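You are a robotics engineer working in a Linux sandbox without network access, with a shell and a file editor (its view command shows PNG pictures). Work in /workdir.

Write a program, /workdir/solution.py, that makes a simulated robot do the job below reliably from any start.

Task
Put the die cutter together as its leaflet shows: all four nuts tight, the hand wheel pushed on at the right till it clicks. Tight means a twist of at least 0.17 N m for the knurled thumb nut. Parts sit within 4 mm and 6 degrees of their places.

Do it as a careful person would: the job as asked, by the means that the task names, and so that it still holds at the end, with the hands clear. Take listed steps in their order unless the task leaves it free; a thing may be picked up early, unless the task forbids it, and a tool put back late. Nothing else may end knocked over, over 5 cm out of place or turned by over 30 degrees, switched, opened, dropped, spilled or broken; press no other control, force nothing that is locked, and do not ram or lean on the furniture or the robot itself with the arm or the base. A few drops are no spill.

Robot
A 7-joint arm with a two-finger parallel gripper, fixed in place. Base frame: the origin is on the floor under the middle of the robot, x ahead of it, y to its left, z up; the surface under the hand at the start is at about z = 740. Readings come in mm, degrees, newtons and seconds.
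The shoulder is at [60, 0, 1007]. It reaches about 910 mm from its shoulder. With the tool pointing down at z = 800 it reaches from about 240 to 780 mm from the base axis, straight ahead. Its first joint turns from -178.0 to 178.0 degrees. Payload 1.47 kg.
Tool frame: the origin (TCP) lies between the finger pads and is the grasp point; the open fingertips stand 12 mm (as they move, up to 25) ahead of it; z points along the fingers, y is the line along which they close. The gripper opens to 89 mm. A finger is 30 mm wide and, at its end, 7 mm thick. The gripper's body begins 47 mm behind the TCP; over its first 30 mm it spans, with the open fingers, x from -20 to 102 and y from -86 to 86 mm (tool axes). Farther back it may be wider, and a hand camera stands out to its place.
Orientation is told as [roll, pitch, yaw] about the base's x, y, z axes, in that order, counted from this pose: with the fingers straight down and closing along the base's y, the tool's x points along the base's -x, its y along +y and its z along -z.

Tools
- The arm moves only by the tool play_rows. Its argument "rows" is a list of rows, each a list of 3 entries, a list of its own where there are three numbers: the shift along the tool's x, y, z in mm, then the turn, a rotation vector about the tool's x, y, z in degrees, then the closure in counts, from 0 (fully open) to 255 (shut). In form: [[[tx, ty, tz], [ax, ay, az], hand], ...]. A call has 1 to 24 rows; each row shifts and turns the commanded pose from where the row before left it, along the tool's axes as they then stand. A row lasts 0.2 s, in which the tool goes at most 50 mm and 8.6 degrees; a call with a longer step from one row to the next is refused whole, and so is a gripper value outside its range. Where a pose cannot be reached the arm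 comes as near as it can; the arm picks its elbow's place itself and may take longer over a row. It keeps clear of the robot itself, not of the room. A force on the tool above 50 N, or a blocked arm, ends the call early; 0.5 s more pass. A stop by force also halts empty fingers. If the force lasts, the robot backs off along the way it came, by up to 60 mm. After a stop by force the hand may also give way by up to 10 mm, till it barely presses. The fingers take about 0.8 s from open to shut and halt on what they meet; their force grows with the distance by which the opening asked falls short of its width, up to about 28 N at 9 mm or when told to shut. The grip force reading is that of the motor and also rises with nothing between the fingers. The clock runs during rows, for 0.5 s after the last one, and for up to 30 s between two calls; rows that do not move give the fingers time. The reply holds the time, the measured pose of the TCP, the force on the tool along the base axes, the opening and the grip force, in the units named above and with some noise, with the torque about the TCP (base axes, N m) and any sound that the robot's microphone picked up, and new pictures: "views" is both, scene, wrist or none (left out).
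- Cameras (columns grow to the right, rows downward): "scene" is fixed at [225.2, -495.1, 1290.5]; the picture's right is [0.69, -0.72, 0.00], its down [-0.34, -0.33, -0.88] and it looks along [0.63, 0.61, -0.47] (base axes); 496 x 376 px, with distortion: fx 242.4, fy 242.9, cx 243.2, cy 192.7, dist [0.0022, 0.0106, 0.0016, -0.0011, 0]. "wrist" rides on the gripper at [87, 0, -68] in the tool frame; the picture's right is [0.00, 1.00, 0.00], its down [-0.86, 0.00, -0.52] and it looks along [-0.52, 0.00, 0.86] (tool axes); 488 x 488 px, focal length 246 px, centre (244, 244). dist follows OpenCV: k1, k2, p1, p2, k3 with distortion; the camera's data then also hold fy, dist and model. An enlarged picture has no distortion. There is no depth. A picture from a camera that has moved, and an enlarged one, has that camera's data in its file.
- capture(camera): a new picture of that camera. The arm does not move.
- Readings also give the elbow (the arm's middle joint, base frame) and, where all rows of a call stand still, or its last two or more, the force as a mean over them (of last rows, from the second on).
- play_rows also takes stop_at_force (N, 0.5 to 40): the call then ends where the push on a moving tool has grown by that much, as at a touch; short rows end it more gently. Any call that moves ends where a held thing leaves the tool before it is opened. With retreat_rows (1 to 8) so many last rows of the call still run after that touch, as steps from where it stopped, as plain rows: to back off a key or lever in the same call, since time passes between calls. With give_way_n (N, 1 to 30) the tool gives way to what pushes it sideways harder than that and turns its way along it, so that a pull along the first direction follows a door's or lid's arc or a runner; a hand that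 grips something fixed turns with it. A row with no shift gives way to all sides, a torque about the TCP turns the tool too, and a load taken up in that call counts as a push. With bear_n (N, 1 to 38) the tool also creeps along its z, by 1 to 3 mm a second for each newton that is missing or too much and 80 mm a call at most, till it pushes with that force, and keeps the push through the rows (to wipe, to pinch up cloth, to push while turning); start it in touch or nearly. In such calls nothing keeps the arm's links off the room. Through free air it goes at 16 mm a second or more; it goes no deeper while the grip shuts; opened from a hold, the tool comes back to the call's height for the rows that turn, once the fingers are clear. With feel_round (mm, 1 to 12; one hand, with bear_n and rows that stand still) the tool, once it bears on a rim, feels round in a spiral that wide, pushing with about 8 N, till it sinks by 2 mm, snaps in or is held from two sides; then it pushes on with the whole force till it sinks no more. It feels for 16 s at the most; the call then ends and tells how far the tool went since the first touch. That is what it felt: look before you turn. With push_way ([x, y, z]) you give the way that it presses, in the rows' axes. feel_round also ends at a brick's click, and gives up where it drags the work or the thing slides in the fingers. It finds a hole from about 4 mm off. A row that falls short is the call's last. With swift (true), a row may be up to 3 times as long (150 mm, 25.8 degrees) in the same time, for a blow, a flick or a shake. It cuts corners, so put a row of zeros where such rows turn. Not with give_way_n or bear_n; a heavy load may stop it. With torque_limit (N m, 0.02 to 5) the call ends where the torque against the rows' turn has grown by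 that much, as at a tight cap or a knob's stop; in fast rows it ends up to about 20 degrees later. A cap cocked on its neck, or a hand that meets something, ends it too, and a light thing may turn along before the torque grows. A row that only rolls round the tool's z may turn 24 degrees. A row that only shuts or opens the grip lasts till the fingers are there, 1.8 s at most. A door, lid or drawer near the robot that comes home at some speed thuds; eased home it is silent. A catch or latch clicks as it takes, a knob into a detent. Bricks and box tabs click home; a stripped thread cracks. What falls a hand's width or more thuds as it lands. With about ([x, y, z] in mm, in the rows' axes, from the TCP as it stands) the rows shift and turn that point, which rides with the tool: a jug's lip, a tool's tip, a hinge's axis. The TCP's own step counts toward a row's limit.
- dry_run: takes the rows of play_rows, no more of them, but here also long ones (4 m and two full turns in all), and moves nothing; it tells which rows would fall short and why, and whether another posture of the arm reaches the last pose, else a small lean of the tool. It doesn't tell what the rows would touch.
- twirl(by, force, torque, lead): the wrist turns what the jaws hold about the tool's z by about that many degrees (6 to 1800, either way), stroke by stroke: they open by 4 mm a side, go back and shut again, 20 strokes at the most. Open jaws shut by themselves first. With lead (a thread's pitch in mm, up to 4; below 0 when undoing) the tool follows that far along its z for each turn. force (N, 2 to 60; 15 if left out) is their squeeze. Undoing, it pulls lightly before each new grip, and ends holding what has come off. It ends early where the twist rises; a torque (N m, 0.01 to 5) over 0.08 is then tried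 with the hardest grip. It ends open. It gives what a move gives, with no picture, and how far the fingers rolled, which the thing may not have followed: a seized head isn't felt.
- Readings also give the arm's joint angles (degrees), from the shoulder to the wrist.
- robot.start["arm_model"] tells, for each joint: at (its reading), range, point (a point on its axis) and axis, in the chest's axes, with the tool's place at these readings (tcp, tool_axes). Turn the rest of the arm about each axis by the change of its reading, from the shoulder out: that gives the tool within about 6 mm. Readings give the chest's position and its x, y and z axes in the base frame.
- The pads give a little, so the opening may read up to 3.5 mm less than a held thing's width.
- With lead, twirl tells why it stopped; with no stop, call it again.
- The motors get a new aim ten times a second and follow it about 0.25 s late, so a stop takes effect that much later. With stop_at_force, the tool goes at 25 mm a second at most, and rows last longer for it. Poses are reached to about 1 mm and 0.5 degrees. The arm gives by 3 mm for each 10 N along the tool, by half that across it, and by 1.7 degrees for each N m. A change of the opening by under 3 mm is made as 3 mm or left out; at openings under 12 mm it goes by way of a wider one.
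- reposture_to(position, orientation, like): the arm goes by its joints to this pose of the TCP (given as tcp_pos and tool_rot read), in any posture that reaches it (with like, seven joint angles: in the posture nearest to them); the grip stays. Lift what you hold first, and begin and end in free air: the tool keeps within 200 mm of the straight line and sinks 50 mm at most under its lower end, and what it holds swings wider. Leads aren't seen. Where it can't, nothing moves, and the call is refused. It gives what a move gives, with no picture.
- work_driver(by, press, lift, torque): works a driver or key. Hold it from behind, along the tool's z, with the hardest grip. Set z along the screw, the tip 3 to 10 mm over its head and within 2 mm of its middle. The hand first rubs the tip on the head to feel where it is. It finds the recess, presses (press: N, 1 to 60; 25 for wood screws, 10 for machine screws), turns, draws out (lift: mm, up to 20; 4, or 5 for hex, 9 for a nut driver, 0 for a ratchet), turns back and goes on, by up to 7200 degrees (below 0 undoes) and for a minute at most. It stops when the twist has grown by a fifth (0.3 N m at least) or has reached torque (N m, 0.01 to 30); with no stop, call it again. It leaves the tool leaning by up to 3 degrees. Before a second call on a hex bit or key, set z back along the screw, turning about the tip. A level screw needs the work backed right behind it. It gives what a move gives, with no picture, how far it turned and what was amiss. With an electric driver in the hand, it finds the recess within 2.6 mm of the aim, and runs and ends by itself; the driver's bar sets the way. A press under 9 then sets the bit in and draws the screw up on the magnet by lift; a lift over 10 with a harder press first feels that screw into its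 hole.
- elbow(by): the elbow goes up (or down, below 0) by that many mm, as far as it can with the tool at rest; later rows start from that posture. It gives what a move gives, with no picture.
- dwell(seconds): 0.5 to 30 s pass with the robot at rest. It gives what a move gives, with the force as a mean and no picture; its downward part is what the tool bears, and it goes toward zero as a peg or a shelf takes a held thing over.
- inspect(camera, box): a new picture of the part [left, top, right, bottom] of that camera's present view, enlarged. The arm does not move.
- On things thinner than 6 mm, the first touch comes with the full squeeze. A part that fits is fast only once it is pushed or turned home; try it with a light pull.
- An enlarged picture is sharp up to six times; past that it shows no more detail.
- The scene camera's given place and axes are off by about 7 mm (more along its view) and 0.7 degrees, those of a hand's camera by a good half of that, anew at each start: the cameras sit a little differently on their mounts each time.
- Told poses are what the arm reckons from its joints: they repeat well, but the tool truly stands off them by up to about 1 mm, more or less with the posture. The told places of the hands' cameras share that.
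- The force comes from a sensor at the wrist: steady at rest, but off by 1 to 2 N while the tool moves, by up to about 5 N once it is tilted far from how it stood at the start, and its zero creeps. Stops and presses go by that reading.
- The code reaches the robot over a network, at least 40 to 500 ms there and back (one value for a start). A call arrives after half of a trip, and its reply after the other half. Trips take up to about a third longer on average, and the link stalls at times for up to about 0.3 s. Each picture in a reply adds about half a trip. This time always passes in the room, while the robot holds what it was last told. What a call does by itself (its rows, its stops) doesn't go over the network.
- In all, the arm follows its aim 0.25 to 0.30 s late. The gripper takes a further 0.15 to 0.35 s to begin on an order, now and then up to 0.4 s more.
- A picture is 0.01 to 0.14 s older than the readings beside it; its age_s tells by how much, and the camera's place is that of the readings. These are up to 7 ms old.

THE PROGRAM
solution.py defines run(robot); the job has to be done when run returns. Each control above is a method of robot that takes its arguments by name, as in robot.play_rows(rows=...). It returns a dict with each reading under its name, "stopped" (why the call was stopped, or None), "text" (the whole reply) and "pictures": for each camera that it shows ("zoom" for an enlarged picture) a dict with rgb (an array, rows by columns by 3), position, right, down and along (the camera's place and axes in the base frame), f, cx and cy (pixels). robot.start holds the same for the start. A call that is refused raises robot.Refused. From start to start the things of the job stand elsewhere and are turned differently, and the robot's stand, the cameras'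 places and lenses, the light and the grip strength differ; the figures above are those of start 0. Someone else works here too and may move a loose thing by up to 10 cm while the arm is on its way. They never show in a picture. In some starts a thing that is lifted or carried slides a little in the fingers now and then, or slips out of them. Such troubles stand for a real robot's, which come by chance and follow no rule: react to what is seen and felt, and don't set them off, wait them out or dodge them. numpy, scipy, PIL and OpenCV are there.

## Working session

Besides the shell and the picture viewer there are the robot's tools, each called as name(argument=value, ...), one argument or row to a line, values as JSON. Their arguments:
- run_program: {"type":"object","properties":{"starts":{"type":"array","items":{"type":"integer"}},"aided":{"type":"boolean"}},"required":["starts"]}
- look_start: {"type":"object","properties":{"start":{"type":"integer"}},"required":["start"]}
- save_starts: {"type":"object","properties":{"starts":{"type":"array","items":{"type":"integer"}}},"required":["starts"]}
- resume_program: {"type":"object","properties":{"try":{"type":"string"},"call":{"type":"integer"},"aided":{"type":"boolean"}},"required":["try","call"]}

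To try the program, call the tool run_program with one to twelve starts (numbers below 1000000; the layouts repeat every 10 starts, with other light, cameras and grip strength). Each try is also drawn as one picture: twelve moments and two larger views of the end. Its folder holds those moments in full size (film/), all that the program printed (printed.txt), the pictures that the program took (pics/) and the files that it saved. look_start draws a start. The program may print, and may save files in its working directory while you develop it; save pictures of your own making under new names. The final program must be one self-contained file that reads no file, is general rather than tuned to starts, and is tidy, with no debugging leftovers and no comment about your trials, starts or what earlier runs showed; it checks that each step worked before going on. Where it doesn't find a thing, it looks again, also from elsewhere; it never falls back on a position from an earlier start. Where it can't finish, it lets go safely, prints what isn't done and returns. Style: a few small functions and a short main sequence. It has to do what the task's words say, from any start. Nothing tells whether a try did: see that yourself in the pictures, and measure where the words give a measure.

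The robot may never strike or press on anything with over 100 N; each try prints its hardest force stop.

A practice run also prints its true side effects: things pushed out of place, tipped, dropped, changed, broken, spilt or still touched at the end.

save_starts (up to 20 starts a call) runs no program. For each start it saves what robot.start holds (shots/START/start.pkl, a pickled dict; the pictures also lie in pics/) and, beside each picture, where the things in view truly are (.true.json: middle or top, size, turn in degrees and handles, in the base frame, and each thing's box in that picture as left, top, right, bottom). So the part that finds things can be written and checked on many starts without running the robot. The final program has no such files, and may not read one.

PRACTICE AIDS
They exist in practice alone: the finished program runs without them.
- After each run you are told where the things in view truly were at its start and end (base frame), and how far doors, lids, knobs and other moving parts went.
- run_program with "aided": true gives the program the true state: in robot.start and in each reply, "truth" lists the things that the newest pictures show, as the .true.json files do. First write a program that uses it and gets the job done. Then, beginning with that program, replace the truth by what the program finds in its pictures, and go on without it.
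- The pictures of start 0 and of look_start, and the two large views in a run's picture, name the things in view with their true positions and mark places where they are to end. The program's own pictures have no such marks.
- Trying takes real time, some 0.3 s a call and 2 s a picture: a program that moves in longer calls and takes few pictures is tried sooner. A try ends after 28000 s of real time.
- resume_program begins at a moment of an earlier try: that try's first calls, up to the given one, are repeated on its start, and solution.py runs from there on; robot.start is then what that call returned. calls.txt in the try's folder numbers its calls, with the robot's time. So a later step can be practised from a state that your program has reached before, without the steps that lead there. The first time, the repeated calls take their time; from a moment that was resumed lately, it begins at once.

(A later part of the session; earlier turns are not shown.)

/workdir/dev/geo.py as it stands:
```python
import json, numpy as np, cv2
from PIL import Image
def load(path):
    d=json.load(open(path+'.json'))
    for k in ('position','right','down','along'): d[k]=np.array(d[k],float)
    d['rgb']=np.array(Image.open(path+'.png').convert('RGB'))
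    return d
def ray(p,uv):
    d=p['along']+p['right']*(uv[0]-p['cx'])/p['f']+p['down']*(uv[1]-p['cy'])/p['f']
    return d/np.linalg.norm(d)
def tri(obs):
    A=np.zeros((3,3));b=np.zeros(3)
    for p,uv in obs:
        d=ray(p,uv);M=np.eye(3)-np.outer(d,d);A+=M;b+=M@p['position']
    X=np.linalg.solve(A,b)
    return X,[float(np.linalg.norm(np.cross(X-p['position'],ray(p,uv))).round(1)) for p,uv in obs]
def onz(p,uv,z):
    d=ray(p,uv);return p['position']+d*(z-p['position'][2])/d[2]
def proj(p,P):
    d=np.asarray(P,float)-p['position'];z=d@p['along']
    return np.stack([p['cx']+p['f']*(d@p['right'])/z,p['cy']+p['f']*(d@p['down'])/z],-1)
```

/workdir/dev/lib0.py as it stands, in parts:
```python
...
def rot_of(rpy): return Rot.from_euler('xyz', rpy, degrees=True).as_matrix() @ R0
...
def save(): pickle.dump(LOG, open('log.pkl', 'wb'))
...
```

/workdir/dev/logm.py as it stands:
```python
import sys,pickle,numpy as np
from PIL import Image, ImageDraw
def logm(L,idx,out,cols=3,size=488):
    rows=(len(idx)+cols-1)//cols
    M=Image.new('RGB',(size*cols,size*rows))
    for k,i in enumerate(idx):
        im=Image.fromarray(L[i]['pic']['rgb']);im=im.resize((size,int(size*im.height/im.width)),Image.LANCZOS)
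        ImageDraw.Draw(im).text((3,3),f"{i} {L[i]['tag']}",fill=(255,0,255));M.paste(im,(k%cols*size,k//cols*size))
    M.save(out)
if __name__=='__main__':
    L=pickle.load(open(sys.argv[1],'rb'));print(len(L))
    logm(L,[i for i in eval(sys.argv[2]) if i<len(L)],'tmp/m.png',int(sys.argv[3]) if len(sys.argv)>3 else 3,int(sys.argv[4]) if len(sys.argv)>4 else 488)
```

run_program(
  starts=[0],
)

```text
start 0: the program ran to its end; ended at 118 s after 59 calls; force stops 0; side effects: none; picture: runs/006_start0/film.png
truly, at the start (base frame, mm): tall bearing block middle [717.0, 44.0, 763.0], turned 137.0 degrees; tall bearing block middle [707.0, -41.0, 763.0], turned -48.0 degrees; short bearing block middle [582.0, 503.0, 758.0], turned 83.0 degrees; short bearing block middle [391.0, 95.0, 758.0], turned -34.0 degrees; bearing cap middle [641.0, 382.0, 754.0], turned 143.0 degrees; bearing cap middle [342.0, 358.0, 746.0], turned -148.0 degrees; cutting plate middle [701.0, 204.0, 759.0], turned -89.0 degrees; top bridge middle [748.0, 298.0, 761.0], turned -175.0 degrees; black drive roller middle [667.0, -180.0, 762.0], turned -1.0 degrees; steel top roller middle [732.0, -174.0, 762.0], turned -1.0 degrees; hand wheel middle [595.0, -182.0, 775.0], turned -73.0 degrees; knurled thumb nut middle [398.0, 3.0, 747.0], turned -134.0 degrees; knurled thumb nut middle [421.0, -127.0, 747.0], turned -94.0 degrees; knurled thumb nut middle [525.0, -202.0, 755.0], turned 89.0 degrees; knurled thumb nut middle [462.0, -156.0, 747.0], turned -12.0 degrees; wide parts board middle [640.0, 278.0, 748.0], turned -89.0 degrees
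truly, at the end (base frame, mm): tall bearing block middle [717.0, 44.0, 763.0], turned 137.0 degrees; tall bearing block middle [707.0, -41.0, 763.0], turned -48.0 degrees; short bearing block middle [582.0, 503.0, 758.0], turned 83.0 degrees; short bearing block middle [391.0, 95.0, 758.0], turned -34.0 degrees; bearing cap middle [641.0, 382.0, 754.0], turned 143.0 degrees; bearing cap middle [342.0, 358.0, 746.0], turned -148.0 degrees; cutting plate middle [701.0, 204.0, 759.0], turned -89.0 degrees; top bridge middle [748.0, 298.0, 761.0], turned -175.0 degrees; black drive roller middle [667.0, -180.0, 762.0], turned -1.0 degrees; steel top roller middle [732.0, -174.0, 762.0], turned -1.0 degrees; hand wheel middle [595.0, -182.0, 775.0], turned -73.0 degrees; knurled thumb nut middle [398.0, 3.0, 747.0], turned -134.0 degrees; knurled thumb nut middle [421.0, -127.0, 747.0], turned -94.0 degrees; knurled thumb nut middle [525.0, -202.0, 755.0], turned 89.0 degrees; knurled thumb nut middle [462.0, -156.0, 747.0], turned -12.0 degrees; narrow parts board middle [632.0, -182.0, 745.0], turned -91.0 degrees
 86.7
PROBE 45 0 200 [546.7, 72.5, 817.1] True [0.0, 0.1, 0.2] [-0.02, -0.01, -0.01]
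go [546.5  72.5 920. ] [  0.   0. 180.] -> [545.4, 72.7, 919.4] [0.0, 0.2, -179.7] None [12.4, 6.6, -4.0, 117.1, 0.5, 56.1, 7.9] 88.5
go [521.5  72.5 920. ] [  0.   0. 180.] -> [520.1, 72.5, 919.6] [0.1, 0.3, -179.7] None [12.7, 2.1, -3.7, 122.7, 0.1, 54.9, 8.6] 89.6
go [521.5  72.5 895. ] [  0.   0. 180.] -> [521.0, 72.2, 895.1] [0.0, 0.2, -179.7] None [12.6, 4.3, -3.7, 124.5, 0.3, 51.0, 8.4] 90.7
go [521.5  72.5 790. ] [  0.   0. 180.] -> [521.4, 72.6, 832.3] [0.0, 0.1, -179.7] stopped in row 2: the force on the tool changed by as much as was asked; the commanded pose now lies on the row's line, as far along as the tool got [12.3, 10.8, -3.4, 128.0, 0.9, 41.2, 8.0] 96.4
PROBE 70 0 200 [521.4, 72.6, 832.3] True [-0.5, 0.1, 0.6] [-0.03, 0.0, -0.02]
go [521.5  72.5 920. ] [  0.   0. 180.] -> [520.6, 72.0, 919.7] [0.1, 0.1, 179.8] None [12.3, 2.3, -3.4, 122.5, 0.1, 55.2, 9.1] 97.7
go [501.5  72.5 920. ] [  0.   0. 180.] -> [500.7, 72.6, 919.5] [0.1, 0.1, 179.8] None [12.5, -1.3, -3.1, 126.6, -0.2, 54.6, 9.7] 98.8
go [501.5  72.5 895. ] [  0.   0. 180.] -> [501.2, 72.6, 895.4] [0.1, 0.0, 179.8] None [12.4, 0.9, -3.1, 128.4, 0.0, 50.7, 9.5] 99.8
go [501.5  72.5 790. ] [  0.   0. 180.] -> [501.0, 72.3, 832.4] [0.1, 0.0, 179.8] stopped in row 2: the force on the tool changed by as much as was asked; the commanded pose now lies on the row's line, as far along as the tool got [12.2, 7.6, -2.9, 132.2, 0.5, 40.2, 9.1] 105.6
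PROBE 90 0 200 [501.0, 72.3, 832.4] True [-0.1, 0.3, 0.7] [-0.03, -0.02, 0.0]
go [501.5  72.5 920. ] [  0.   0. 180.] -> [500.8, 72.3, 919.9] [0.1, 0.1, 179.9] None [12.1, -1.3, -2.7, 126.6, -0.2, 54.6, 9.6] 107.0
go [564.5  -9.5 920. ] [  0.   0. 180.] -> [564.9, -9.5, 919.8] [0.0, 0.0, -180.0] None [6.0, 9.5, -7.5, 113.5, 1.5, 57.1, -2.2] 108.5
go [564.5  -9.5 895. ] [  0.   0. 180.] -> [564.3, -9.3, 895.3] [0.1, 0.1, 180.0] None [6.0, 11.1, -7.4, 115.7, 1.7, 53.3, -2.3] 109.5
go [564.5  -9.5 790. ] [  0.   0. 180.] -> [564.7, -9.7, 817.0] [0.0, 0.2, 180.0] stopped in row 2: the force on the tool changed by as much as was asked; the commanded pose now lies on the row's line, as far along as the tool got [5.4, 18.6, -6.7, 119.9, 3.2, 41.5, -3.3] 116.0
PROBE 27 -82 200 [564.7, -9.7, 817.0] True [-1.6, 0.1, 2.1] [-0.01, -0.15, 0.0]
go [564.5  -9.5 920. ] [  0.   0. 180.] -> [564.3, -8.9, 919.9] [0.1, 0.1, 180.0] None [5.8, 9.2, -7.1, 113.8, 1.2, 56.9, -1.9] 117.5
```

```bash
cd /workdir; grep PROBE runs/006_start0/printed.txt; python3 dev/logm.py runs/006_start0/log.pkl "[0,1,2,3,6,7,8,9]" 4 400
```

```text
PROBE 27 -41 200 [565.1, 31.0, 816.6] True [0.0, 0.1, 0.2] [-0.03, -0.02, 0.0]
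PROBE 27 0 200 [564.2, 73.0, 817.4] True [-0.2, 0.1, 0.2] [-0.01, -0.04, -0.01]
PROBE 45 0 200 [546.7, 72.5, 817.1] True [0.0, 0.1, 0.2] [-0.02, -0.01, -0.01]
PROBE 70 0 200 [521.4, 72.6, 832.3] True [-0.5, 0.1, 0.6] [-0.03, 0.0, -0.02]
PROBE 90 0 200 [501.0, 72.3, 832.4] True [-0.1, 0.3, 0.7] [-0.03, -0.02, 0.0]
PROBE 27 -82 200 [564.7, -9.7, 817.0] True [-1.6, 0.1, 2.1] [-0.01, -0.15, 0.0]
10
```

View /workdir/tmp/m.png

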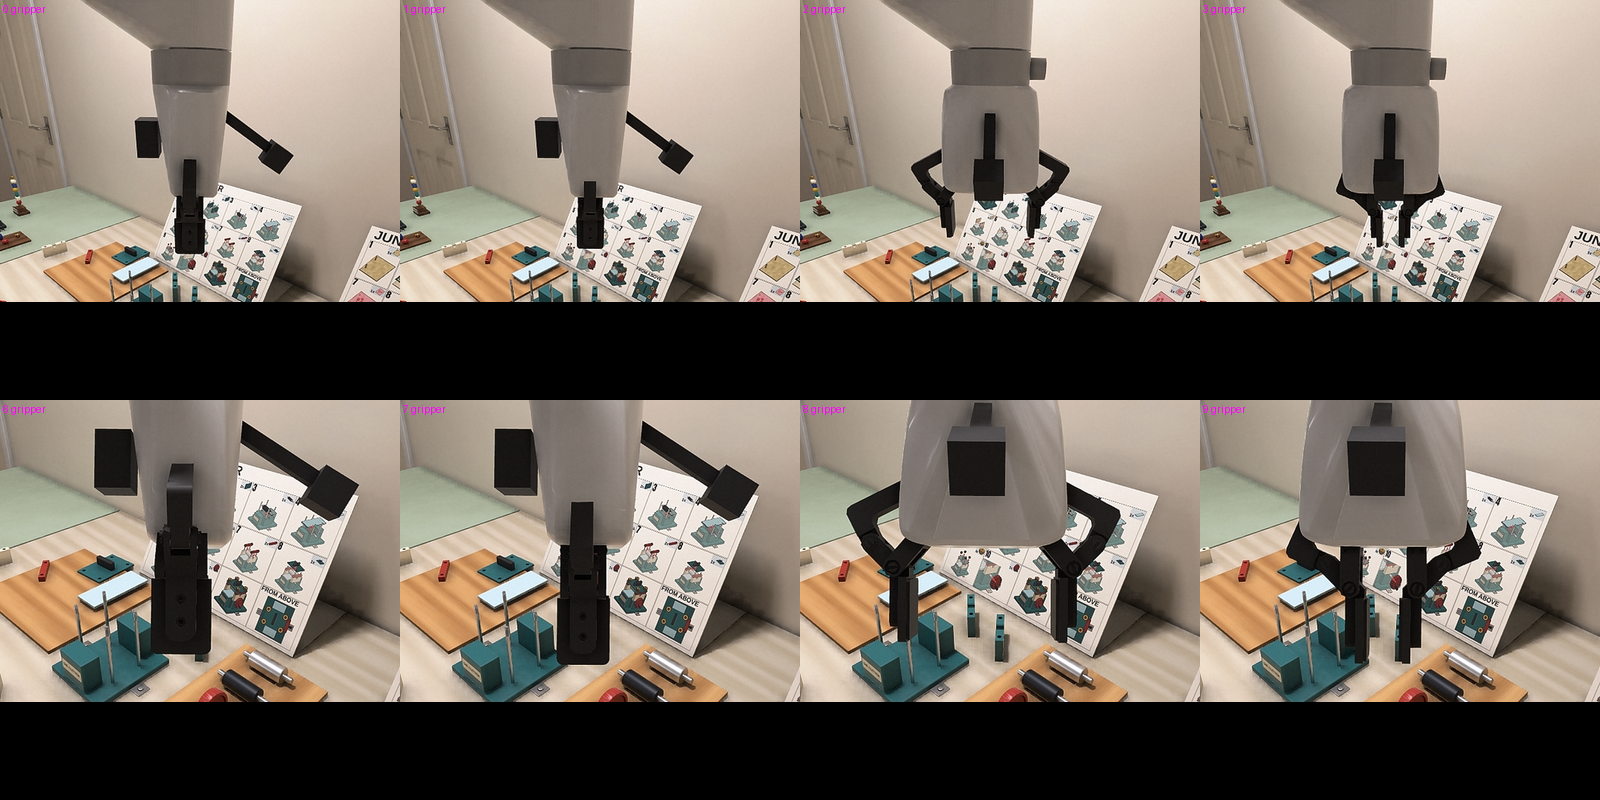

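```bash
cd /workdir; python3 -c "
import pickle,sys,numpy as np
sys.path.insert(0,'dev')
from lib0 import *
np.set_printoptions(precision=3,suppress=True)
for s in range(20):
    d=pickle.load(open(f'shots/{s}/start.pkl','rb'));p=d['pictures']['wrist'];R=rot_of(d['tool_rot'])
    print(s,R.T@(p['position']-d['tcp_pos']),R.T@p['right'],R.T@p['along'],p['cx'],p['cy'],p['f'],[k for k in p if k in('dist','fy')], p['rgb'].shape, np.median(p['rgb'][:150].reshape(-1,3),0))
"; python3 dev/logm.py runs/005_start0/log.pkl "range(9)" 3 488
```

```text
0 [ 87.686  -0.458 -67.252] [ 0.     1.    -0.002] [-0.518  0.002  0.856] 244.0 244.0 245.8 [] (488, 488, 3) [192. 176. 155.]
1 [ 87.301  -0.248 -67.9  ] [-0.002  1.     0.001] [-0.517 -0.002  0.856] 244.0 244.0 245.8 [] (488, 488, 3) [228. 205. 180.]
2 [ 86.7   0.5 -67.4] [-0.001  1.    -0.001] [-0.517  0.     0.856] 244.0 244.0 245.8 [] (488, 488, 3) [208. 189. 161.]
3 [ 86.3  -0.9 -67.5] [-0.     1.    -0.002] [-0.518  0.001  0.855] 244.0 244.0 245.8 [] (488, 488, 3) [163. 148. 126.]
4 [ 86.8   0.7 -67.6] [0.001 1.    0.001] [-0.518 -0.     0.855] 244.0 244.0 245.8 [] (488, 488, 3) [229. 201. 174.]
5 [ 86.722   0.647 -67.349] [-0.001  1.     0.001] [-0.517 -0.002  0.856] 244.0 244.0 245.8 [] (488, 488, 3) [225. 200. 169.]
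6 [ 86.5   0.7 -67.8] [0.001 1.    0.002] [-0.517 -0.001  0.856] 244.0 244.0 245.8 [] (488, 488, 3) [220. 205. 186.]
7 [ 85.5   0.  -67.6] [-0.001  1.     0.   ] [-0.516 -0.001  0.857] 244.0 244.0 245.8 [] (488, 488, 3) [155. 135. 125.]
8 [ 87.118  -0.3   -67.348] [ 0.  1. -0.] [-0.518  0.001  0.855] 244.0 244.0 245.8 [] (488, 488, 3) [203. 186. 165.]
9 [ 86.498   0.951 -67.8  ] [0.    1.    0.001] [-0.517 -0.001  0.856] 244.0 244.0 245.8 [] (488, 488, 3) [221. 185. 146.]
10 [ 86.3     0.918 -67.799] [ 0.     1.    -0.002] [-0.517  0.002  0.856] 244.0 244.0 245.8 [] (488, 488, 3) [217. 196. 169.]
11 [ 86.265   0.764 -67.605] [-0.001  1.     0.001] [-0.516 -0.002  0.857] 244.0 244.0 245.8 [] (488, 488, 3) [159. 138. 120.]
12 [ 87.7    -0.218 -67.4  ] [ 0.001  1.    -0.002] [-0.518  0.002  0.855] 244.0 244.0 245.8 [] (488, 488, 3) [198. 172. 145.]
13 [ 86.    0.7 -67.5] [0.001 1.    0.   ] [-0.517  0.     0.856] 244.0 244.0 245.8 [] (488, 488, 3) [173. 144. 120.]
14 [ 87.3  -0.7 -67.6] [0.001 1.    0.001] [-0.518 -0.     0.855] 244.0 244.0 245.8 [] (488, 488, 3) [207. 183. 157.]
15 [ 86.101  -0.55  -67.6  ] [-0.001  1.    -0.002] [-0.516  0.001  0.857] 244.0 244.0 245.8 [] (488, 488, 3) [206. 187. 167.]
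16 [ 85.782   0.4   -67.85 ] [0.001 1.    0.   ] [-0.517  0.     0.856] 244.0 244.0 245.8 [] (488, 488, 3) [241. 228. 209.]
17 [ 85.764   0.382 -67.801] [0.    1.    0.001] [-0.516 -0.001  0.857] 244.0 244.0 245.8 [] (488, 488, 3) [167. 129.  96.]
18 [ 87.      0.782 -67.501] [-0.002  1.     0.001] [-0.517 -0.002  0.856] 244.0 244.0 245.8 [] (488, 488, 3) [192. 180. 156.]
19 [ 85.9   0.2 -67.6] [0. 1. 0.] [-0.517 -0.     0.856] 244.0 244.0 245.8 [] (488, 488, 3) [193. 188. 171.]
32
```

View /workdir/tmp/m.png

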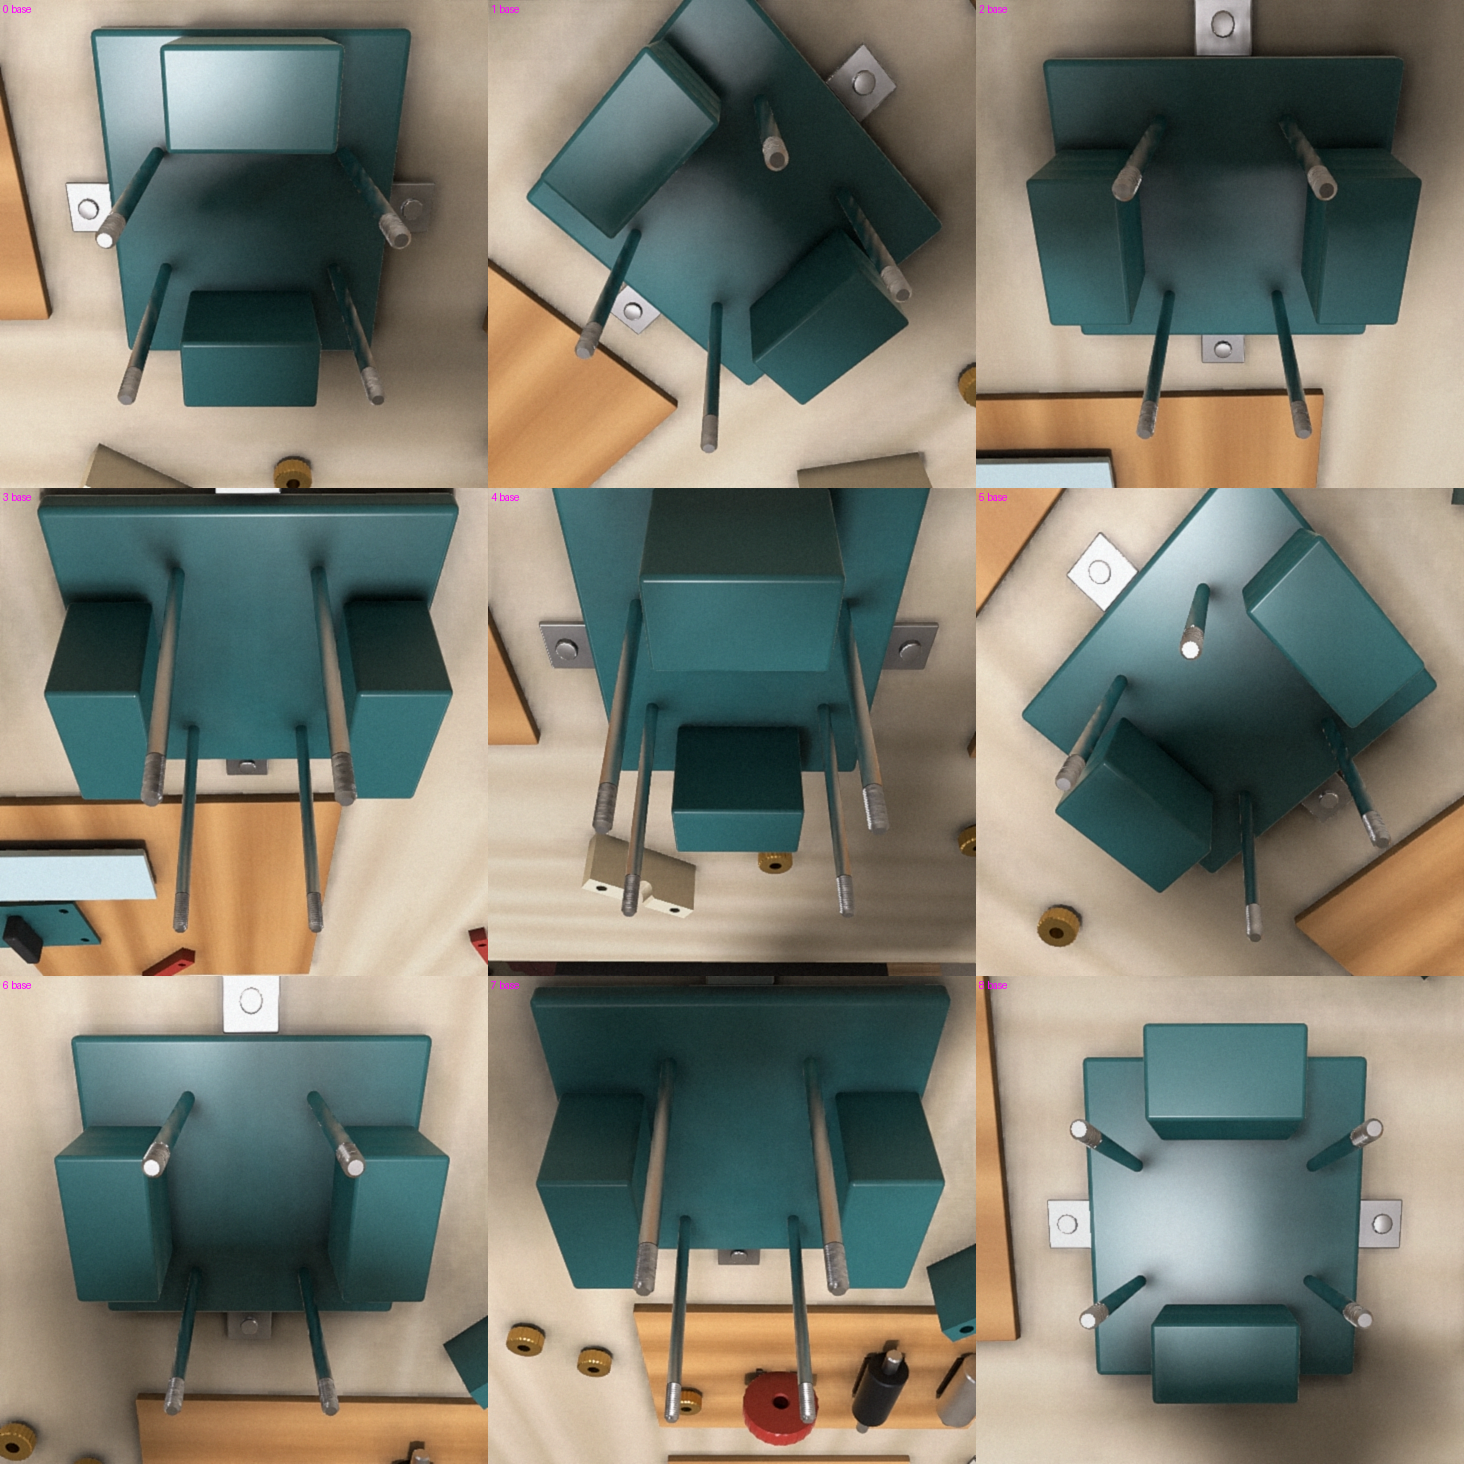

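```bash
cd /workdir; python3 -c "
import pickle,sys,numpy as np
sys.path.insert(0,'dev')
from lib0 import *
np.set_printoptions(precision=3,suppress=True)
L=pickle.load(open('runs/005_start0/log.pkl','rb'))
for l in L[:24]:
    d=l['last'];p=l['pic'];R=rot_of(d['tool_rot'])
    print(R.T@(p['position']-d['tcp_pos']),R.T@p['right'],R.T@p['along'],p['age_s'])
"
cat > dev/vis0.py <<'EOF'
import numpy as np, cv2
from scipy.spatial.transform import Rotation as Rot
def frame(p=(0,0,0), R=np.eye(3)):
    T=np.eye(4);T[:3,:3]=R;T[:3,3]=p;return T
def turn(axis,deg): return frame(R=Rot.from_euler(axis,deg,degrees=True).as_matrix())
def apply(T,P): return P@T[:3,:3].T+T[:3,3]
def nudge(d): return frame(d[:3],Rot.from_rotvec(d[3:]).as_matrix())
def unit(v): return v/np.maximum(np.linalg.norm(v,axis=-1,keepdims=True),1e-9)
inv=np.linalg.inv
def line(a,b,step=2.5):
    a,b=np.array(a,float),np.array(b,float);n=max(1,int(np.linalg.norm(b-a)/step))
    s=(np.arange(n)+.5)[:,None]/n
    return np.hstack([a+(b-a)*s,np.tile(unit(b-a),(n,1))])
def ring(c,r,axis=2,step=1.5):
    a=np.linspace(0,2*np.pi,max(12,int(2*np.pi*r/step)),endpoint=False)[:,None]
    u,v=np.eye(3)[(axis+1)%3],np.eye(3)[(axis+2)%3]
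    return np.hstack([c+r*(np.cos(a)*u+np.sin(a)*v),np.cos(a)*v-np.sin(a)*u])
def box_wires(lo,hi):
    out=[]
    for k in range(3):
        for i in (lo,hi):
            for j in (lo,hi):
                a=np.zeros(3);a[(k+1)%3]=i[(k+1)%3];a[(k+2)%3]=j[(k+2)%3];b=a.copy();a[k]=lo[k];b[k]=hi[k]
                out.append(line(a,b))
    return np.vstack(out)
class Model:
    def __init__(s,boxes=(),rods=(),wires=None):
        s.boxes=[(np.array(a,float),np.array(b,float)) for a,b in boxes]
        s.rods=[(np.array(c,float),r,ax,l) for c,r,ax,l in rods]
        s.wires=np.vstack(wires)
    def outline(s,eye):
        out=[s.wires]
        for c,r,ax,l in s.rods:
            e=np.eye(3)[ax];d=eye-c;d=d-e*(d@e);n=np.linalg.norm(d);u=d/n;v=np.cross(e,u);k=min(r/n,1)
            for sg in (1,-1):
                q=c+r*(k*u+sg*np.sqrt(1-k*k)*v);out.append(line(q-e*l/2,q+e*l/2))
        return np.vstack(out)
    def hides(s,P,eye,grow=-0.25):
        D=eye-P;D=np.where(np.abs(D)<1e-9,1e-9,D);hid=np.zeros(len(P),bool)
        for lo,hi in s.boxes:
            a,b=(lo-grow-P)/D,(hi+grow-P)/D
            hid|=np.maximum(np.minimum(a,b).max(1),0)<np.minimum(np.maximum(a,b).min(1),1)
        for c,r,ax,l in s.rods:
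            o=[k for k in range(3) if k!=ax];Q=P-c
            A=(D[:,o]**2).sum(1);B=(Q[:,o]*D[:,o]).sum(1);disc=B*B-A*((Q[:,o]**2).sum(1)-(r+grow)**2)
            root=np.sqrt(np.maximum(disc,0));a,b=(-l/2-grow-Q[:,ax])/D[:,ax],(l/2+grow-Q[:,ax])/D[:,ax]
            hid|=np.maximum.reduce([(-B-root)/A,np.minimum(a,b),0*a])<np.minimum.reduce([(-B+root)/A,np.maximum(a,b),0*a+1])
        return hid
class View:
    def __init__(s,pic,mount=np.eye(4)):
        s.told=frame(pic['position'],Rot.from_matrix(np.column_stack([pic['right'],pic['down'],pic['along']])).as_matrix())
        s.cam=s.told@mount;s.f=pic['f'];s.c=np.array([pic['cx'],pic['cy']])-.5;s.rgb=pic['rgb']
        s.img=cv2.GaussianBlur(pic['rgb'].astype(np.float32),(0,0),0.8)
    def project(s,P):
        Q=(P-s.cam[:3,3])@s.cam[:3,:3];return s.c+s.f*Q[...,:2]/np.maximum(Q[...,2:],1)
    def colour(s,P):
        uv=s.project(P).astype(np.float32)
        return cv2.remap(s.img,uv.reshape(len(P),-1,2),None,cv2.INTER_LINEAR,borderMode=cv2.BORDER_REPLICATE).reshape(P.shape)
    def inside(s,P,m=3):
        uv=s.project(P);return ((uv>m)&(uv<np.array(s.img.shape[1::-1])-1-m)).all(-1)
def edges(view,model,T,reach,sel=None):
    eye=view.cam[:3,3];e=apply(inv(T),eye);W=model.outline(e)
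    ok=~model.hides(W[:,:3],e);P=apply(T,W[:,:3]);D=W[:,3:]@T[:3,:3].T
    N=np.cross(D,unit(P-eye));ok&=view.inside(P)&(np.linalg.norm(N,axis=1)>.2)
    idx=np.nonzero(ok)[0];P,D,N=P[ok],D[ok],unit(N[ok])
    px=np.linalg.norm(P.mean(0)-eye)/view.f
    n=int(reach/px*1.4)+3;s=np.arange(-n,n+1)*px*.7
    Q=P[:,None]+N[:,None]*s[:,None]
    prof=sum(view.colour(Q+D[:,None]*k*px) for k in (-1.5,0,1.5))/3
    g=np.linalg.norm(prof[:,2:]-prof[:,:-2],axis=2)/(prof[:,1:-1].mean(2)+40);s=s[1:-1]
    peak=(g[:,1:-1]>=g[:,:-2])&(g[:,1:-1]>g[:,2:])
    val=np.where(peak,np.sqrt(g[:,1:-1]),0)*np.exp(-.5*(s[1:-1]/reach*1.5)**2)
    k=val.argmax(1)+1;i=np.arange(len(P));a,b,c=g[i,k-1],g[i,k],g[i,k+1]
    off=s[k]+np.clip((a-c)/np.minimum(2*(a-2*b+c),-1e-9),-.5,.5)*px*.7
    return P,N,off,np.clip((b-.03)/.08,0,1)*(val.max(1)>0),idx,px
def draw(view,model,T,scale=2,img=None):
    im=cv2.resize(view.rgb,None,fx=scale,fy=scale,interpolation=cv2.INTER_CUBIC) if img is None else img
    e=apply(inv(T),view.cam[:3,3]);W=model.outline(e);W=W[~model.hides(W[:,:3],e)]
    for u in (view.project(apply(T,W[:,:3]))+.5)*scale-.5: cv2.circle(im,(int(u[0]*16),int(u[1]*16)),16,(255,0,255),-1,cv2.LINE_AA,4)
    return im
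EOF
cat > dev/cal0.py <<'EOF'
import sys,pickle;sys.path.insert(0,'dev')
from vis0 import *
from PIL import Image
np.set_printoptions(precision=2,suppress=True,linewidth=160)
L=pickle.load(open('runs/005_start0/log.pkl','rb'))
names=['L','W','H','x0','x1','w','h','sx','sy','top','r','rt']
def base(q):
    L_,W,H,x0,x1,w,h,sx,sy,top,r,rt=q
    boxes=[((-L_/2,-W/2,0),(L_/2,W/2,H)),((x0,-w/2,H),(x1,w/2,h)),((-x1,-w/2,H),(-x0,w/2,h))]
    wires=[]
    def ln(a,b,n):
        a,b=np.array(a,float),np.array(b,float);s=(np.arange(n)+1)[:,None]/(n+1)
        return np.hstack([a+(b-a)*s,np.tile(unit(b-a),(n,1))])
    for lo,hi in boxes:
        c=[(lo[0],lo[1]),(hi[0],lo[1]),(hi[0],hi[1]),(lo[0],hi[1])]
        for i in range(4):
            wires.append(ln((*c[i],hi[2]),(*c[i-1],hi[2]),20))
    rods=[((a*sx,b*sy,top-2-40),r,2,80) for a in(1,-1) for b in (1,-1)]
    wires+=[ring((a*sx,b*sy,top),rt,step=5) for a in(1,-1) for b in (1,-1)]
    return Model(boxes,rods,wires)
q=np.array([150,130,12,38,72,60,66.5,27,41,123.5,3,2.0]);T=frame((565,31,740));M=np.eye(4)
V=[View(l['pic']) for l in L[:9]]
for it,reach in enumerate([8,8,6,5,4,3,3,2,2,1.5,1.5,1,1,1,1]):
    A=[];b=[];w=[];m=base(q)
    for v in V:
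        v.cam=v.told@M;P,N,off,st,idx,px=edges(v,m,T,reach)
        e=apply(inv(T),v.cam[:3,3]);W0=m.outline(e)[idx,:3]
        Jq=np.column_stack([(((base(q+d*.01).outline(e)[idx,:3]-W0)/.01@T[:3,:3].T)*N).sum(1) for d in np.eye(len(q))])
        Jo=np.hstack([N,np.cross(P-T[:3,3],N)])[:,[0,1,2,5]]
        Jc=-np.hstack([N@v.cam[:3,:3],np.cross(P-v.cam[:3,3],N)@v.cam[:3,:3]])
        A.append(np.hstack([Jo,Jc,Jq]));b.append(off);w.append(st/(1+(off/(reach/2.5))**2))
    A,b,w=np.vstack(A),np.concatenate(b),np.concatenate(w)
    reg=np.r_[0,0,1e6,0,[.01]*6,[1e6 if it<7 else 1]*len(q)];
    if it>=7: reg[2]=1e-3; reg[10+6]=1e6
    d=np.linalg.solve(A.T@(A*w[:,None])+np.diag(reg),A.T@(w*b))
    T=frame(T[:3,3]+d[:3],Rot.from_rotvec([0,0,d[3]]).as_matrix()@T[:3,:3]);M=M@nudge(d[4:10]);q=q+d[10:]
    print(reach,np.median(np.abs(b)).round(3),T[:3,3],np.degrees(np.arctan2(T[1,0],T[0,0])).round(2),M[:3,3],Rot.from_matrix(M[:3,:3]).as_rotvec(degrees=True))
print(dict(zip(names,q.round(2).tolist())))
m=base(q)
for v in V: v.cam=v.told@M
for v in V:
    Tv=T.copy()
    for reach in (1.5,1,1):
        P,N,off,st,idx,px=edges(v,m,Tv,reach);w=st/(1+(off/(reach/2.5))**2)
        d=np.linalg.solve(N.T@(N*w[:,None]),N.T@(w*off));Tv[:3,3]+=d
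    print(Tv[:3,3]-T[:3,3])
pickle.dump((M,T),open('tmp/cal0.pkl','wb'))
Image.fromarray(np.vstack([np.hstack([draw(V[i],m,T,1.6) for i in r]) for r in ((0,3),(5,8))])).save('tmp/m.png')
EOF
python3 dev/cal0.py
```

```text
[ 85.417   0.017 -67.151] [0.001 1.    0.002] [-0.516 -0.001  0.857] 0.028
[ 86.293   0.769 -67.699] [0.002 1.    0.002] [-0.518 -0.001  0.856] 0.042
[ 87.024   0.709 -67.651] [ 0.003  1.    -0.001] [-0.517  0.002  0.856] 0.025
[ 88.231   2.269 -67.734] [-0.006  1.     0.003] [-0.52  -0.005  0.854] 0.036
[ 86.102   0.44  -66.979] [-0.001  1.     0.001] [-0.518 -0.002  0.856] 0.049
[ 86.244   0.173 -67.85 ] [-0.002  1.     0.001] [-0.517 -0.002  0.856] 0.046
[ 86.483  -0.885 -67.648] [-0.002  1.    -0.   ] [-0.516 -0.001  0.856] 0.049
[ 86.864  -1.343 -67.569] [ 0.002  1.    -0.001] [-0.515  0.002  0.857] 0.044
[ 85.805   0.1   -67.738] [0.002 1.    0.001] [-0.518  0.001  0.855] 0.043
[ 86.296   0.742 -67.052] [0.001 1.    0.001] [-0.519 -0.     0.855] 0.048
[ 85.847   0.649 -67.649] [-0.003  1.     0.002] [-0.517 -0.003  0.856] 0.032
[ 86.722  -0.22  -67.851] [ 0.002  1.    -0.   ] [-0.516  0.001  0.856] 0.025
[ 85.083  -0.354 -67.95 ] [0.002 1.    0.003] [-0.514 -0.002  0.858] 0.032
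[ 85.91    0.799 -67.5  ] [ 0.002  1.    -0.001] [-0.517  0.001  0.856] 0.045
[ 85.118  -0.139 -67.651] [-0.003  1.    -0.002] [-0.516 -0.     0.857] 0.025
[ 86.735   0.315 -67.499] [ 0.003  1.    -0.001] [-0.518  0.002  0.855] 0.024
[ 87.015   0.737 -67.65 ] [0. 1. 0.] [-0.517  0.     0.856] 0.048
[ 85.882   0.05  -67.95 ] [0.001 1.    0.001] [-0.517 -0.001  0.856] 0.045
[ 86.366  -0.533 -67.5  ] [-0.002  1.    -0.   ] [-0.516 -0.001  0.857] 0.05
[ 86.6    0.32 -67.4 ] [ 0.     1.    -0.002] [-0.517  0.001  0.856] 0.032
[ 85.682   0.417 -67.549] [-0.001  1.     0.002] [-0.517 -0.002  0.856] 0.034
[ 86.881   0.486 -67.353] [ 0.     1.    -0.001] [-0.518  0.001  0.856] 0.032
[ 85.864   0.149 -67.351] [-0.002  1.     0.001] [-0.519 -0.002  0.855] 0.039
[ 86.397   0.637 -66.201] [-0.002  1.    -0.001] [-0.517 -0.     0.856] 0.043
8 2.224 [564.86  30.91 740.  ] 0.3 [ 0.87 -0.18  2.88] [ 0.41 -0.51 -0.25]
8 1.123 [564.75  30.78 740.  ] 0.26 [-0.01 -2.97  4.9 ] [ 0.05 -0.47 -0.17]
6 0.543 [564.71  30.78 740.  ] -0.07 [-0.61 -4.96  5.67] [-0.33 -0.42  0.08]
5 0.407 [564.71  30.75 740.  ] -0.21 [-0.68 -5.54  5.9 ] [-0.45 -0.43  0.19]
4 0.366 [564.69  30.72 740.  ] -0.21 [-0.81 -5.69  5.96] [-0.5  -0.4   0.19]
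3 0.329 [564.67  30.71 740.  ] -0.17 [-0.95 -5.67  6.  ] [-0.5  -0.36  0.15]
3 0.324 [564.66  30.7  740.  ] -0.15 [-1.   -5.67  6.02] [-0.51 -0.34  0.13]
2 0.299 [564.67  30.69 739.8 ] -0.14 [-1.03 -5.5   5.74] [-0.45 -0.33  0.11]
2 0.234 [564.68  30.69 739.82] -0.11 [-1.1  -5.42  5.6 ] [-0.43 -0.31  0.09]
1.5 0.223 [564.68  30.69 739.91] -0.08 [-1.17 -5.37  5.46] [-0.42 -0.29  0.07]
1.5 0.22 [564.68  30.69 740.02] -0.06 [-1.22 -5.33  5.25] [-0.42 -0.28  0.05]
1 0.214 [564.68  30.69 740.06] -0.07 [-1.2  -5.24  5.17] [-0.41 -0.28  0.06]
1 0.21 [564.68  30.68 740.08] -0.06 [-1.21 -5.18  5.08] [-0.4  -0.28  0.06]
1 0.21 [564.68  30.68 740.09] -0.06 [-1.21 -5.15  4.98] [-0.39 -0.28  0.06]
1 0.21 [564.68  30.68 740.09] -0.06 [-1.23 -5.12  4.88] [-0.39 -0.28  0.06]
{'L': 150.27, 'W': 130.38, 'H': 10.69, 'x0': 38.75, 'x1': 72.11, 'w': 59.73, 'h': 66.5, 'sx': 27.3, 'sy': 41.5, 'top': 124.02, 'r': 2.84, 'rt': 1.96}
[ 0.1   0.01 -0.04]
[ 0.21 -0.14  0.2 ]
[0.06 0.01 0.13]
[-0.1   0.27 -0.22]
[-0.38 -0.17 -0.13]
[ 0.13  0.12 -0.09]
[-0.1  -0.08 -0.14]
[ 0.11 -0.2  -0.15]
[-0.12  0.32  0.17]
```

View /workdir/tmp/m.png

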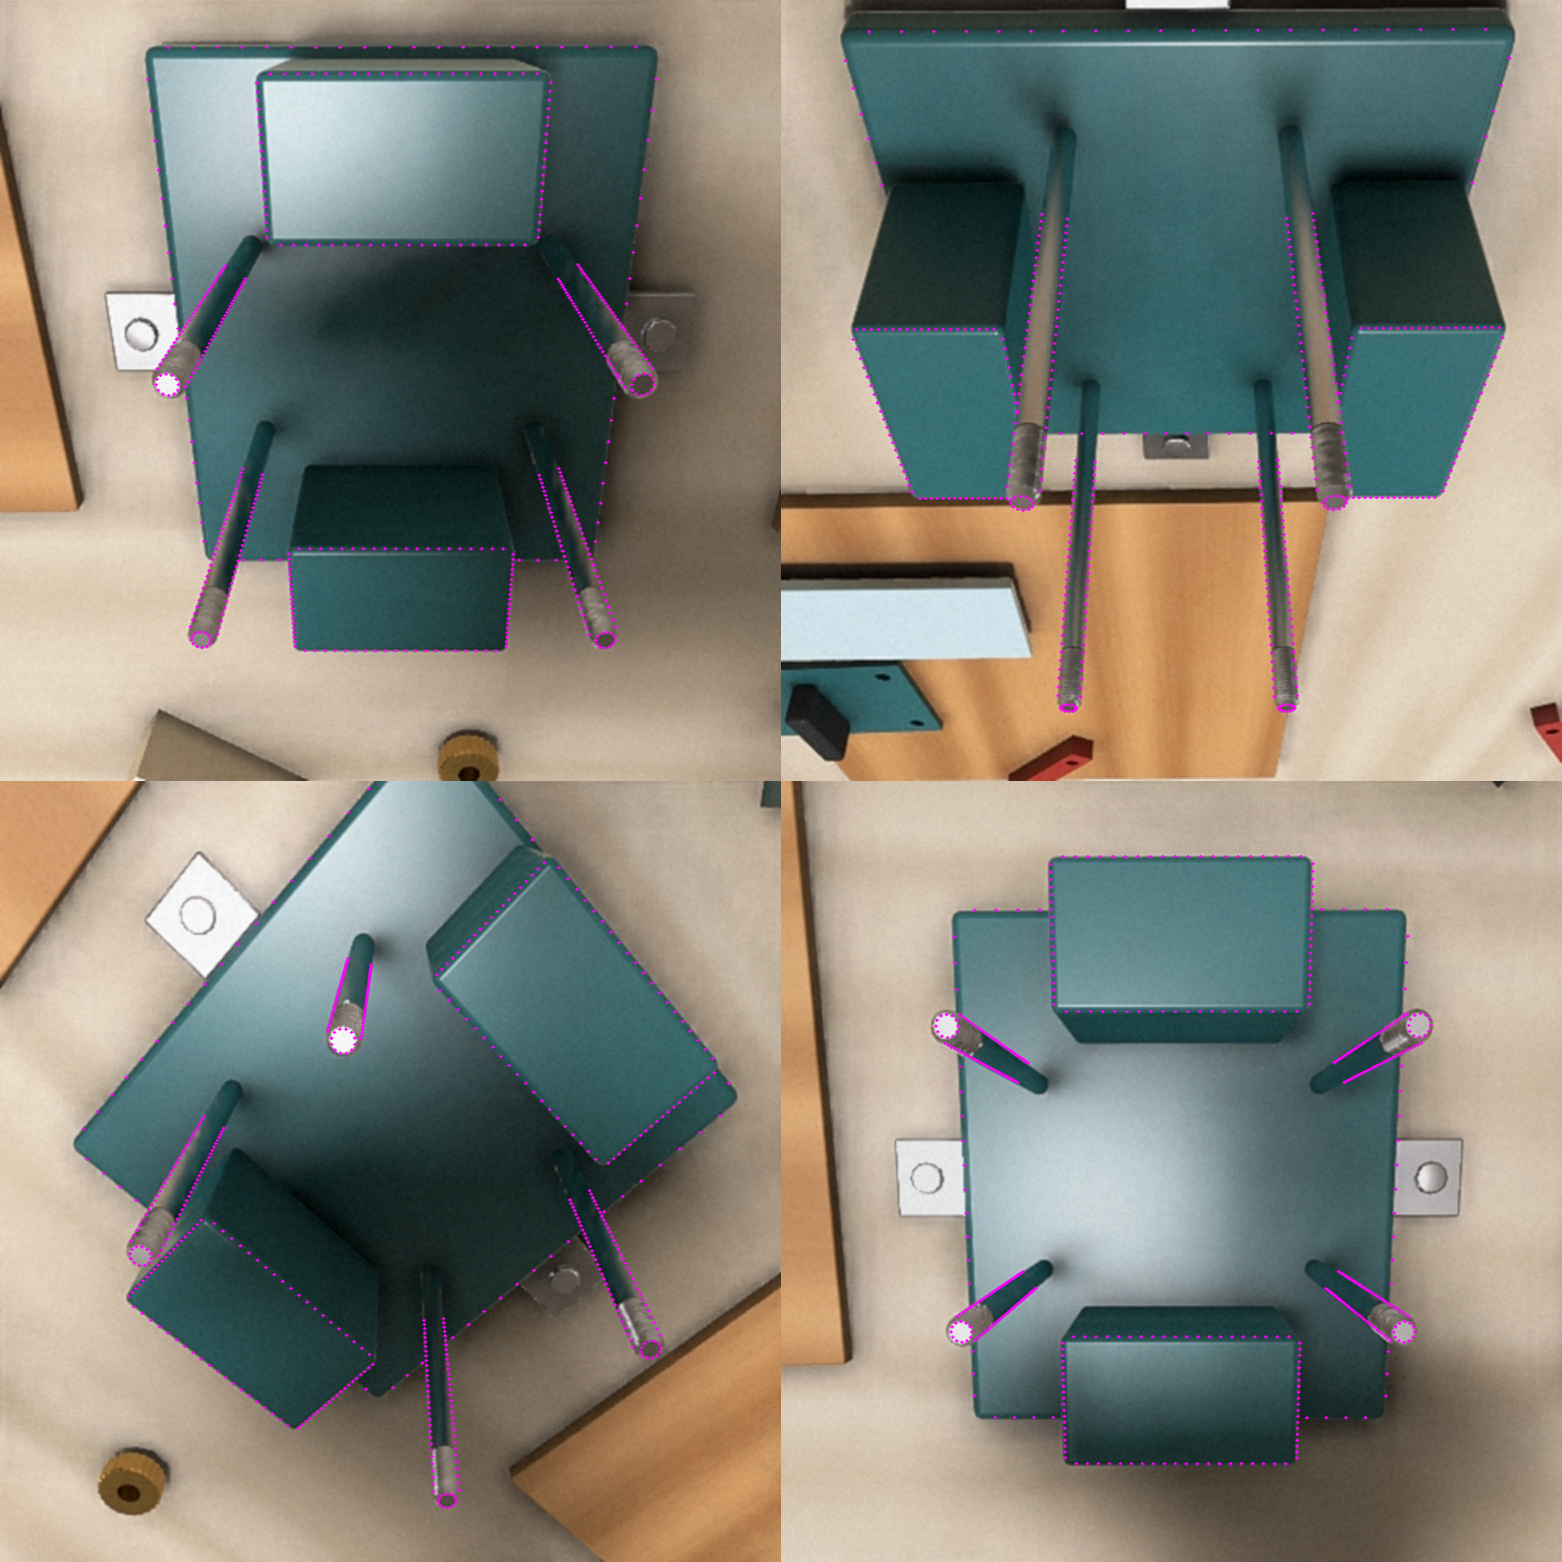

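```bash
cd /workdir; cat > dev/cal1.py <<'EOF'
import sys,pickle;sys.path.insert(0,'dev')
from vis0 import *
import vis0
from PIL import Image
np.set_printoptions(precision=2,suppress=True,linewidth=160)
L=pickle.load(open('runs/005_start0/log.pkl','rb'))
M,Tb=pickle.load(open('tmp/cal0.pkl','rb'))
def ln(a,b,n=12):
    a,b=np.array(a,float),np.array(b,float);s=(np.arange(n)+1)[:,None]/(n+1)
    return np.hstack([a+(b-a)*s,np.tile(unit(b-a),(n,1))])
vis0.line=lambda a,b:ln(a,b,20)
def rg(c,r,ax=2,n=30): return ring(np.array(c,float),r,ax,2*np.pi*r/(n+.5))
def block(q):
    l,w,h,s,r=q
    return Model([((-l/2,-w/2,-h/2),(l/2,w/2,h/2))],[],[box_wires((-l/2,-w/2,-h/2),(l/2,w/2,h/2)),rg((s,0,h/2),r),rg((-s,0,h/2),r)])
def roller(q):
    R,l,r,a,b=q
    return Model([],[((0,0,0),R,1,l),((0,(a-b)/2,0),r,1,a+b)],[rg((0,l/2,0),R-.5,1),rg((0,-l/2,0),R-.5,1),rg((0,a,0),r-.5,1),rg((0,-b,0),r-.5,1)])
def nut(q):
    R,h,r,Rt=q
    return Model([],[((0,0,7-h/2-.5),R,2,h-1)],[rg((0,0,7),r),rg((0,0,7),Rt),rg((0,0,7-h),R)])
def wheel(q):
    R,t,r,ri,hr=q
    return Model([],[((0,0,0),R,1,t)],[rg((0,t/2,0),R-.4,1,60),rg((0,-t/2,0),R-.4,1,60),rg((0,t/2,0),r,1),rg((0,-t/2,0),ri,1,50)])
def plate(q):
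    l,w,h=q
    return Model([((-l/2,-w/2,-h/2),(l/2,w/2,h/2))],[],[box_wires((-l/2,-w/2,-h/2),(l/2,w/2,h/2))])
out=[]
def go(name,f,q,T,idx,lock=()):
    q=np.array(q,float);V=[View(L[i]['pic'],M) for i in idx]
    for it,reach in enumerate([4,3,3,2,2,2,1.5,1.5,1.5,1,1,1,1]):
        A=[];b=[];w=[];m=f(q)
        for v in V:
            P,N,off,st,ix,px=edges(v,m,T,reach)
            e=apply(inv(T),v.cam[:3,3]);W0=m.outline(e)[ix,:3]
            Jq=np.column_stack([(((f(q+d*.01).outline(e)[ix,:3]-W0)/.01@T[:3,:3].T)*N).sum(1) for d in np.eye(len(q))])
            A.append(np.hstack([N,np.cross(P-T[:3,3],N),Jq]));b.append(off);w.append(st/(1+(off/(reach/2.5))**2))
        A,b,w=np.vstack(A),np.concatenate(b),np.concatenate(w)
        reg=np.r_[.01,.01,.01,30,30,30,[1e6 if it<2 or k in lock else .1 for k in range(len(q))]]
        d=np.linalg.solve(A.T@(A*w[:,None])+np.diag(reg),A.T@(w*b))
        T=frame(T[:3,3]+d[:3],Rot.from_rotvec(d[3:6]).as_matrix()@T[:3,:3]);q=q+d[6:]
    print(name,q,T[:3,3],Rot.from_matrix(T[:3,:3]).as_euler('xyz',degrees=True),np.median(np.abs(b)).round(2))
    out.extend(draw(v,f(q),T,1) for v in V)
go('short',block,[76,14,37,27,3.8],frame((391,95,758))@turn('z',-34+90),[9,10,11])
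go('cap',block,[76,14,12,27,3.8],frame((342,358,746))@turn('z',-148+90),[12,13])
go('tall',block,[76,14,46,27,3.8],frame((707,-41,763))@turn('z',-48+90),[22,23])
go('nut',nut,[11,10,4,10],frame((398,3,747)),[14,15])
go('wheel',wheel,[27,16,5.5,22,4],frame((595,-174,775))@turn('z',-1)@turn('x',4),[16,17,18])
go('drive',roller,[14,64,4.5,48,64],frame((667,-172,762))@turn('z',-1),[19,20])
go('steel',roller,[14,64,4.5,49,49],frame((732,-174,762))@turn('z',-1),[20,21])
go('plate',plate,[140,58,6],frame((701,204,759))@turn('z',1),[24],lock=(0,))
while len(out)%4: out.append(out[0]*0)
Image.fromarray(np.vstack([np.hstack(out[i:i+4]) for i in range(0,len(out),4)])).resize((1600,len(out)*100),Image.LANCZOS).save('tmp/m.png')
EOF
python3 dev/cal1.py;  python3 -c "
import sys,numpy as np
sys.path.insert(0,'dev')
from lib0 import *
from geo import load
np.set_printoptions(precision=3,suppress=True)
for n,t,r in (('001',[559.3, 29.8, 1049.4],[0.1, -34.9, 0.1]),('005',[699.5, 29.5, 999.4],[-0.1, -39.8, 0.0]),('006',[619.3, -0.3, 959.9],[0.1, -0.2, 0.1]),('008',[520.5, -0.5, 900.2],[0.0, -0.2, 0.1]),('010',[619.9, -179.5, 900.0],[0.0, -0.2, 0.1])):
    p=load('runs/003_start0/pics/'+n+'_wrist');R=rot_of(r);print(R.T@(p['position']-t),R.T@p['right'],R.T@p['along'])
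"
```

```text
short [76.67 14.35 37.19 27.16  3.67] [390.99  94.99 760.17] [ 0.1   0.19 56.35] 0.16
cap [76.47 14.08 12.   27.2   3.68] [341.5  358.5  747.56] [ -0.11   0.22 -57.74] 0.03
tall [76.21 14.06 46.15 27.13  3.61] [707.56 -40.32 765.38] [ 0.18 -0.23 41.93] 0.04
nut [11.81  9.04  4.34 10.93] [397.68   3.65 748.85] [ 0.46 -0.96 -0.12] 0.1
wheel [26.85 15.49  4.99 22.13  4.  ] [ 594.95 -173.33  776.48] [-3.73 -0.05 -1.23] 0.18
drive [14.11 63.29  4.79 48.62 64.27] [ 667.17 -172.04  764.41] [ 0.24  0.   -0.98] 0.16
steel [13.89 63.73  4.58 48.91 48.9 ] [ 732.13 -173.3   764.3 ] [ 0.99 -0.   -1.07] 0.13
plate [140.    56.55   5.77] [700.95 204.07 761.3 ] [ 2.24 -0.11  0.91] 0.07
[ 87.056  -0.388 -68.169] [-0.001  1.    -0.001] [-0.517 -0.     0.856]
[ 86.995  -0.219 -68.056] [-0.002  1.    -0.001] [-0.518 -0.     0.856]
[ 87.065  -0.13  -67.605] [-0.001  1.    -0.002] [-0.517  0.001  0.856]
[ 87.565  -0.247 -67.706] [ 0.     1.    -0.001] [-0.517  0.001  0.856]
[ 87.465  -0.147 -67.506] [-0.  1. -0.] [-0.517  0.     0.856]
```

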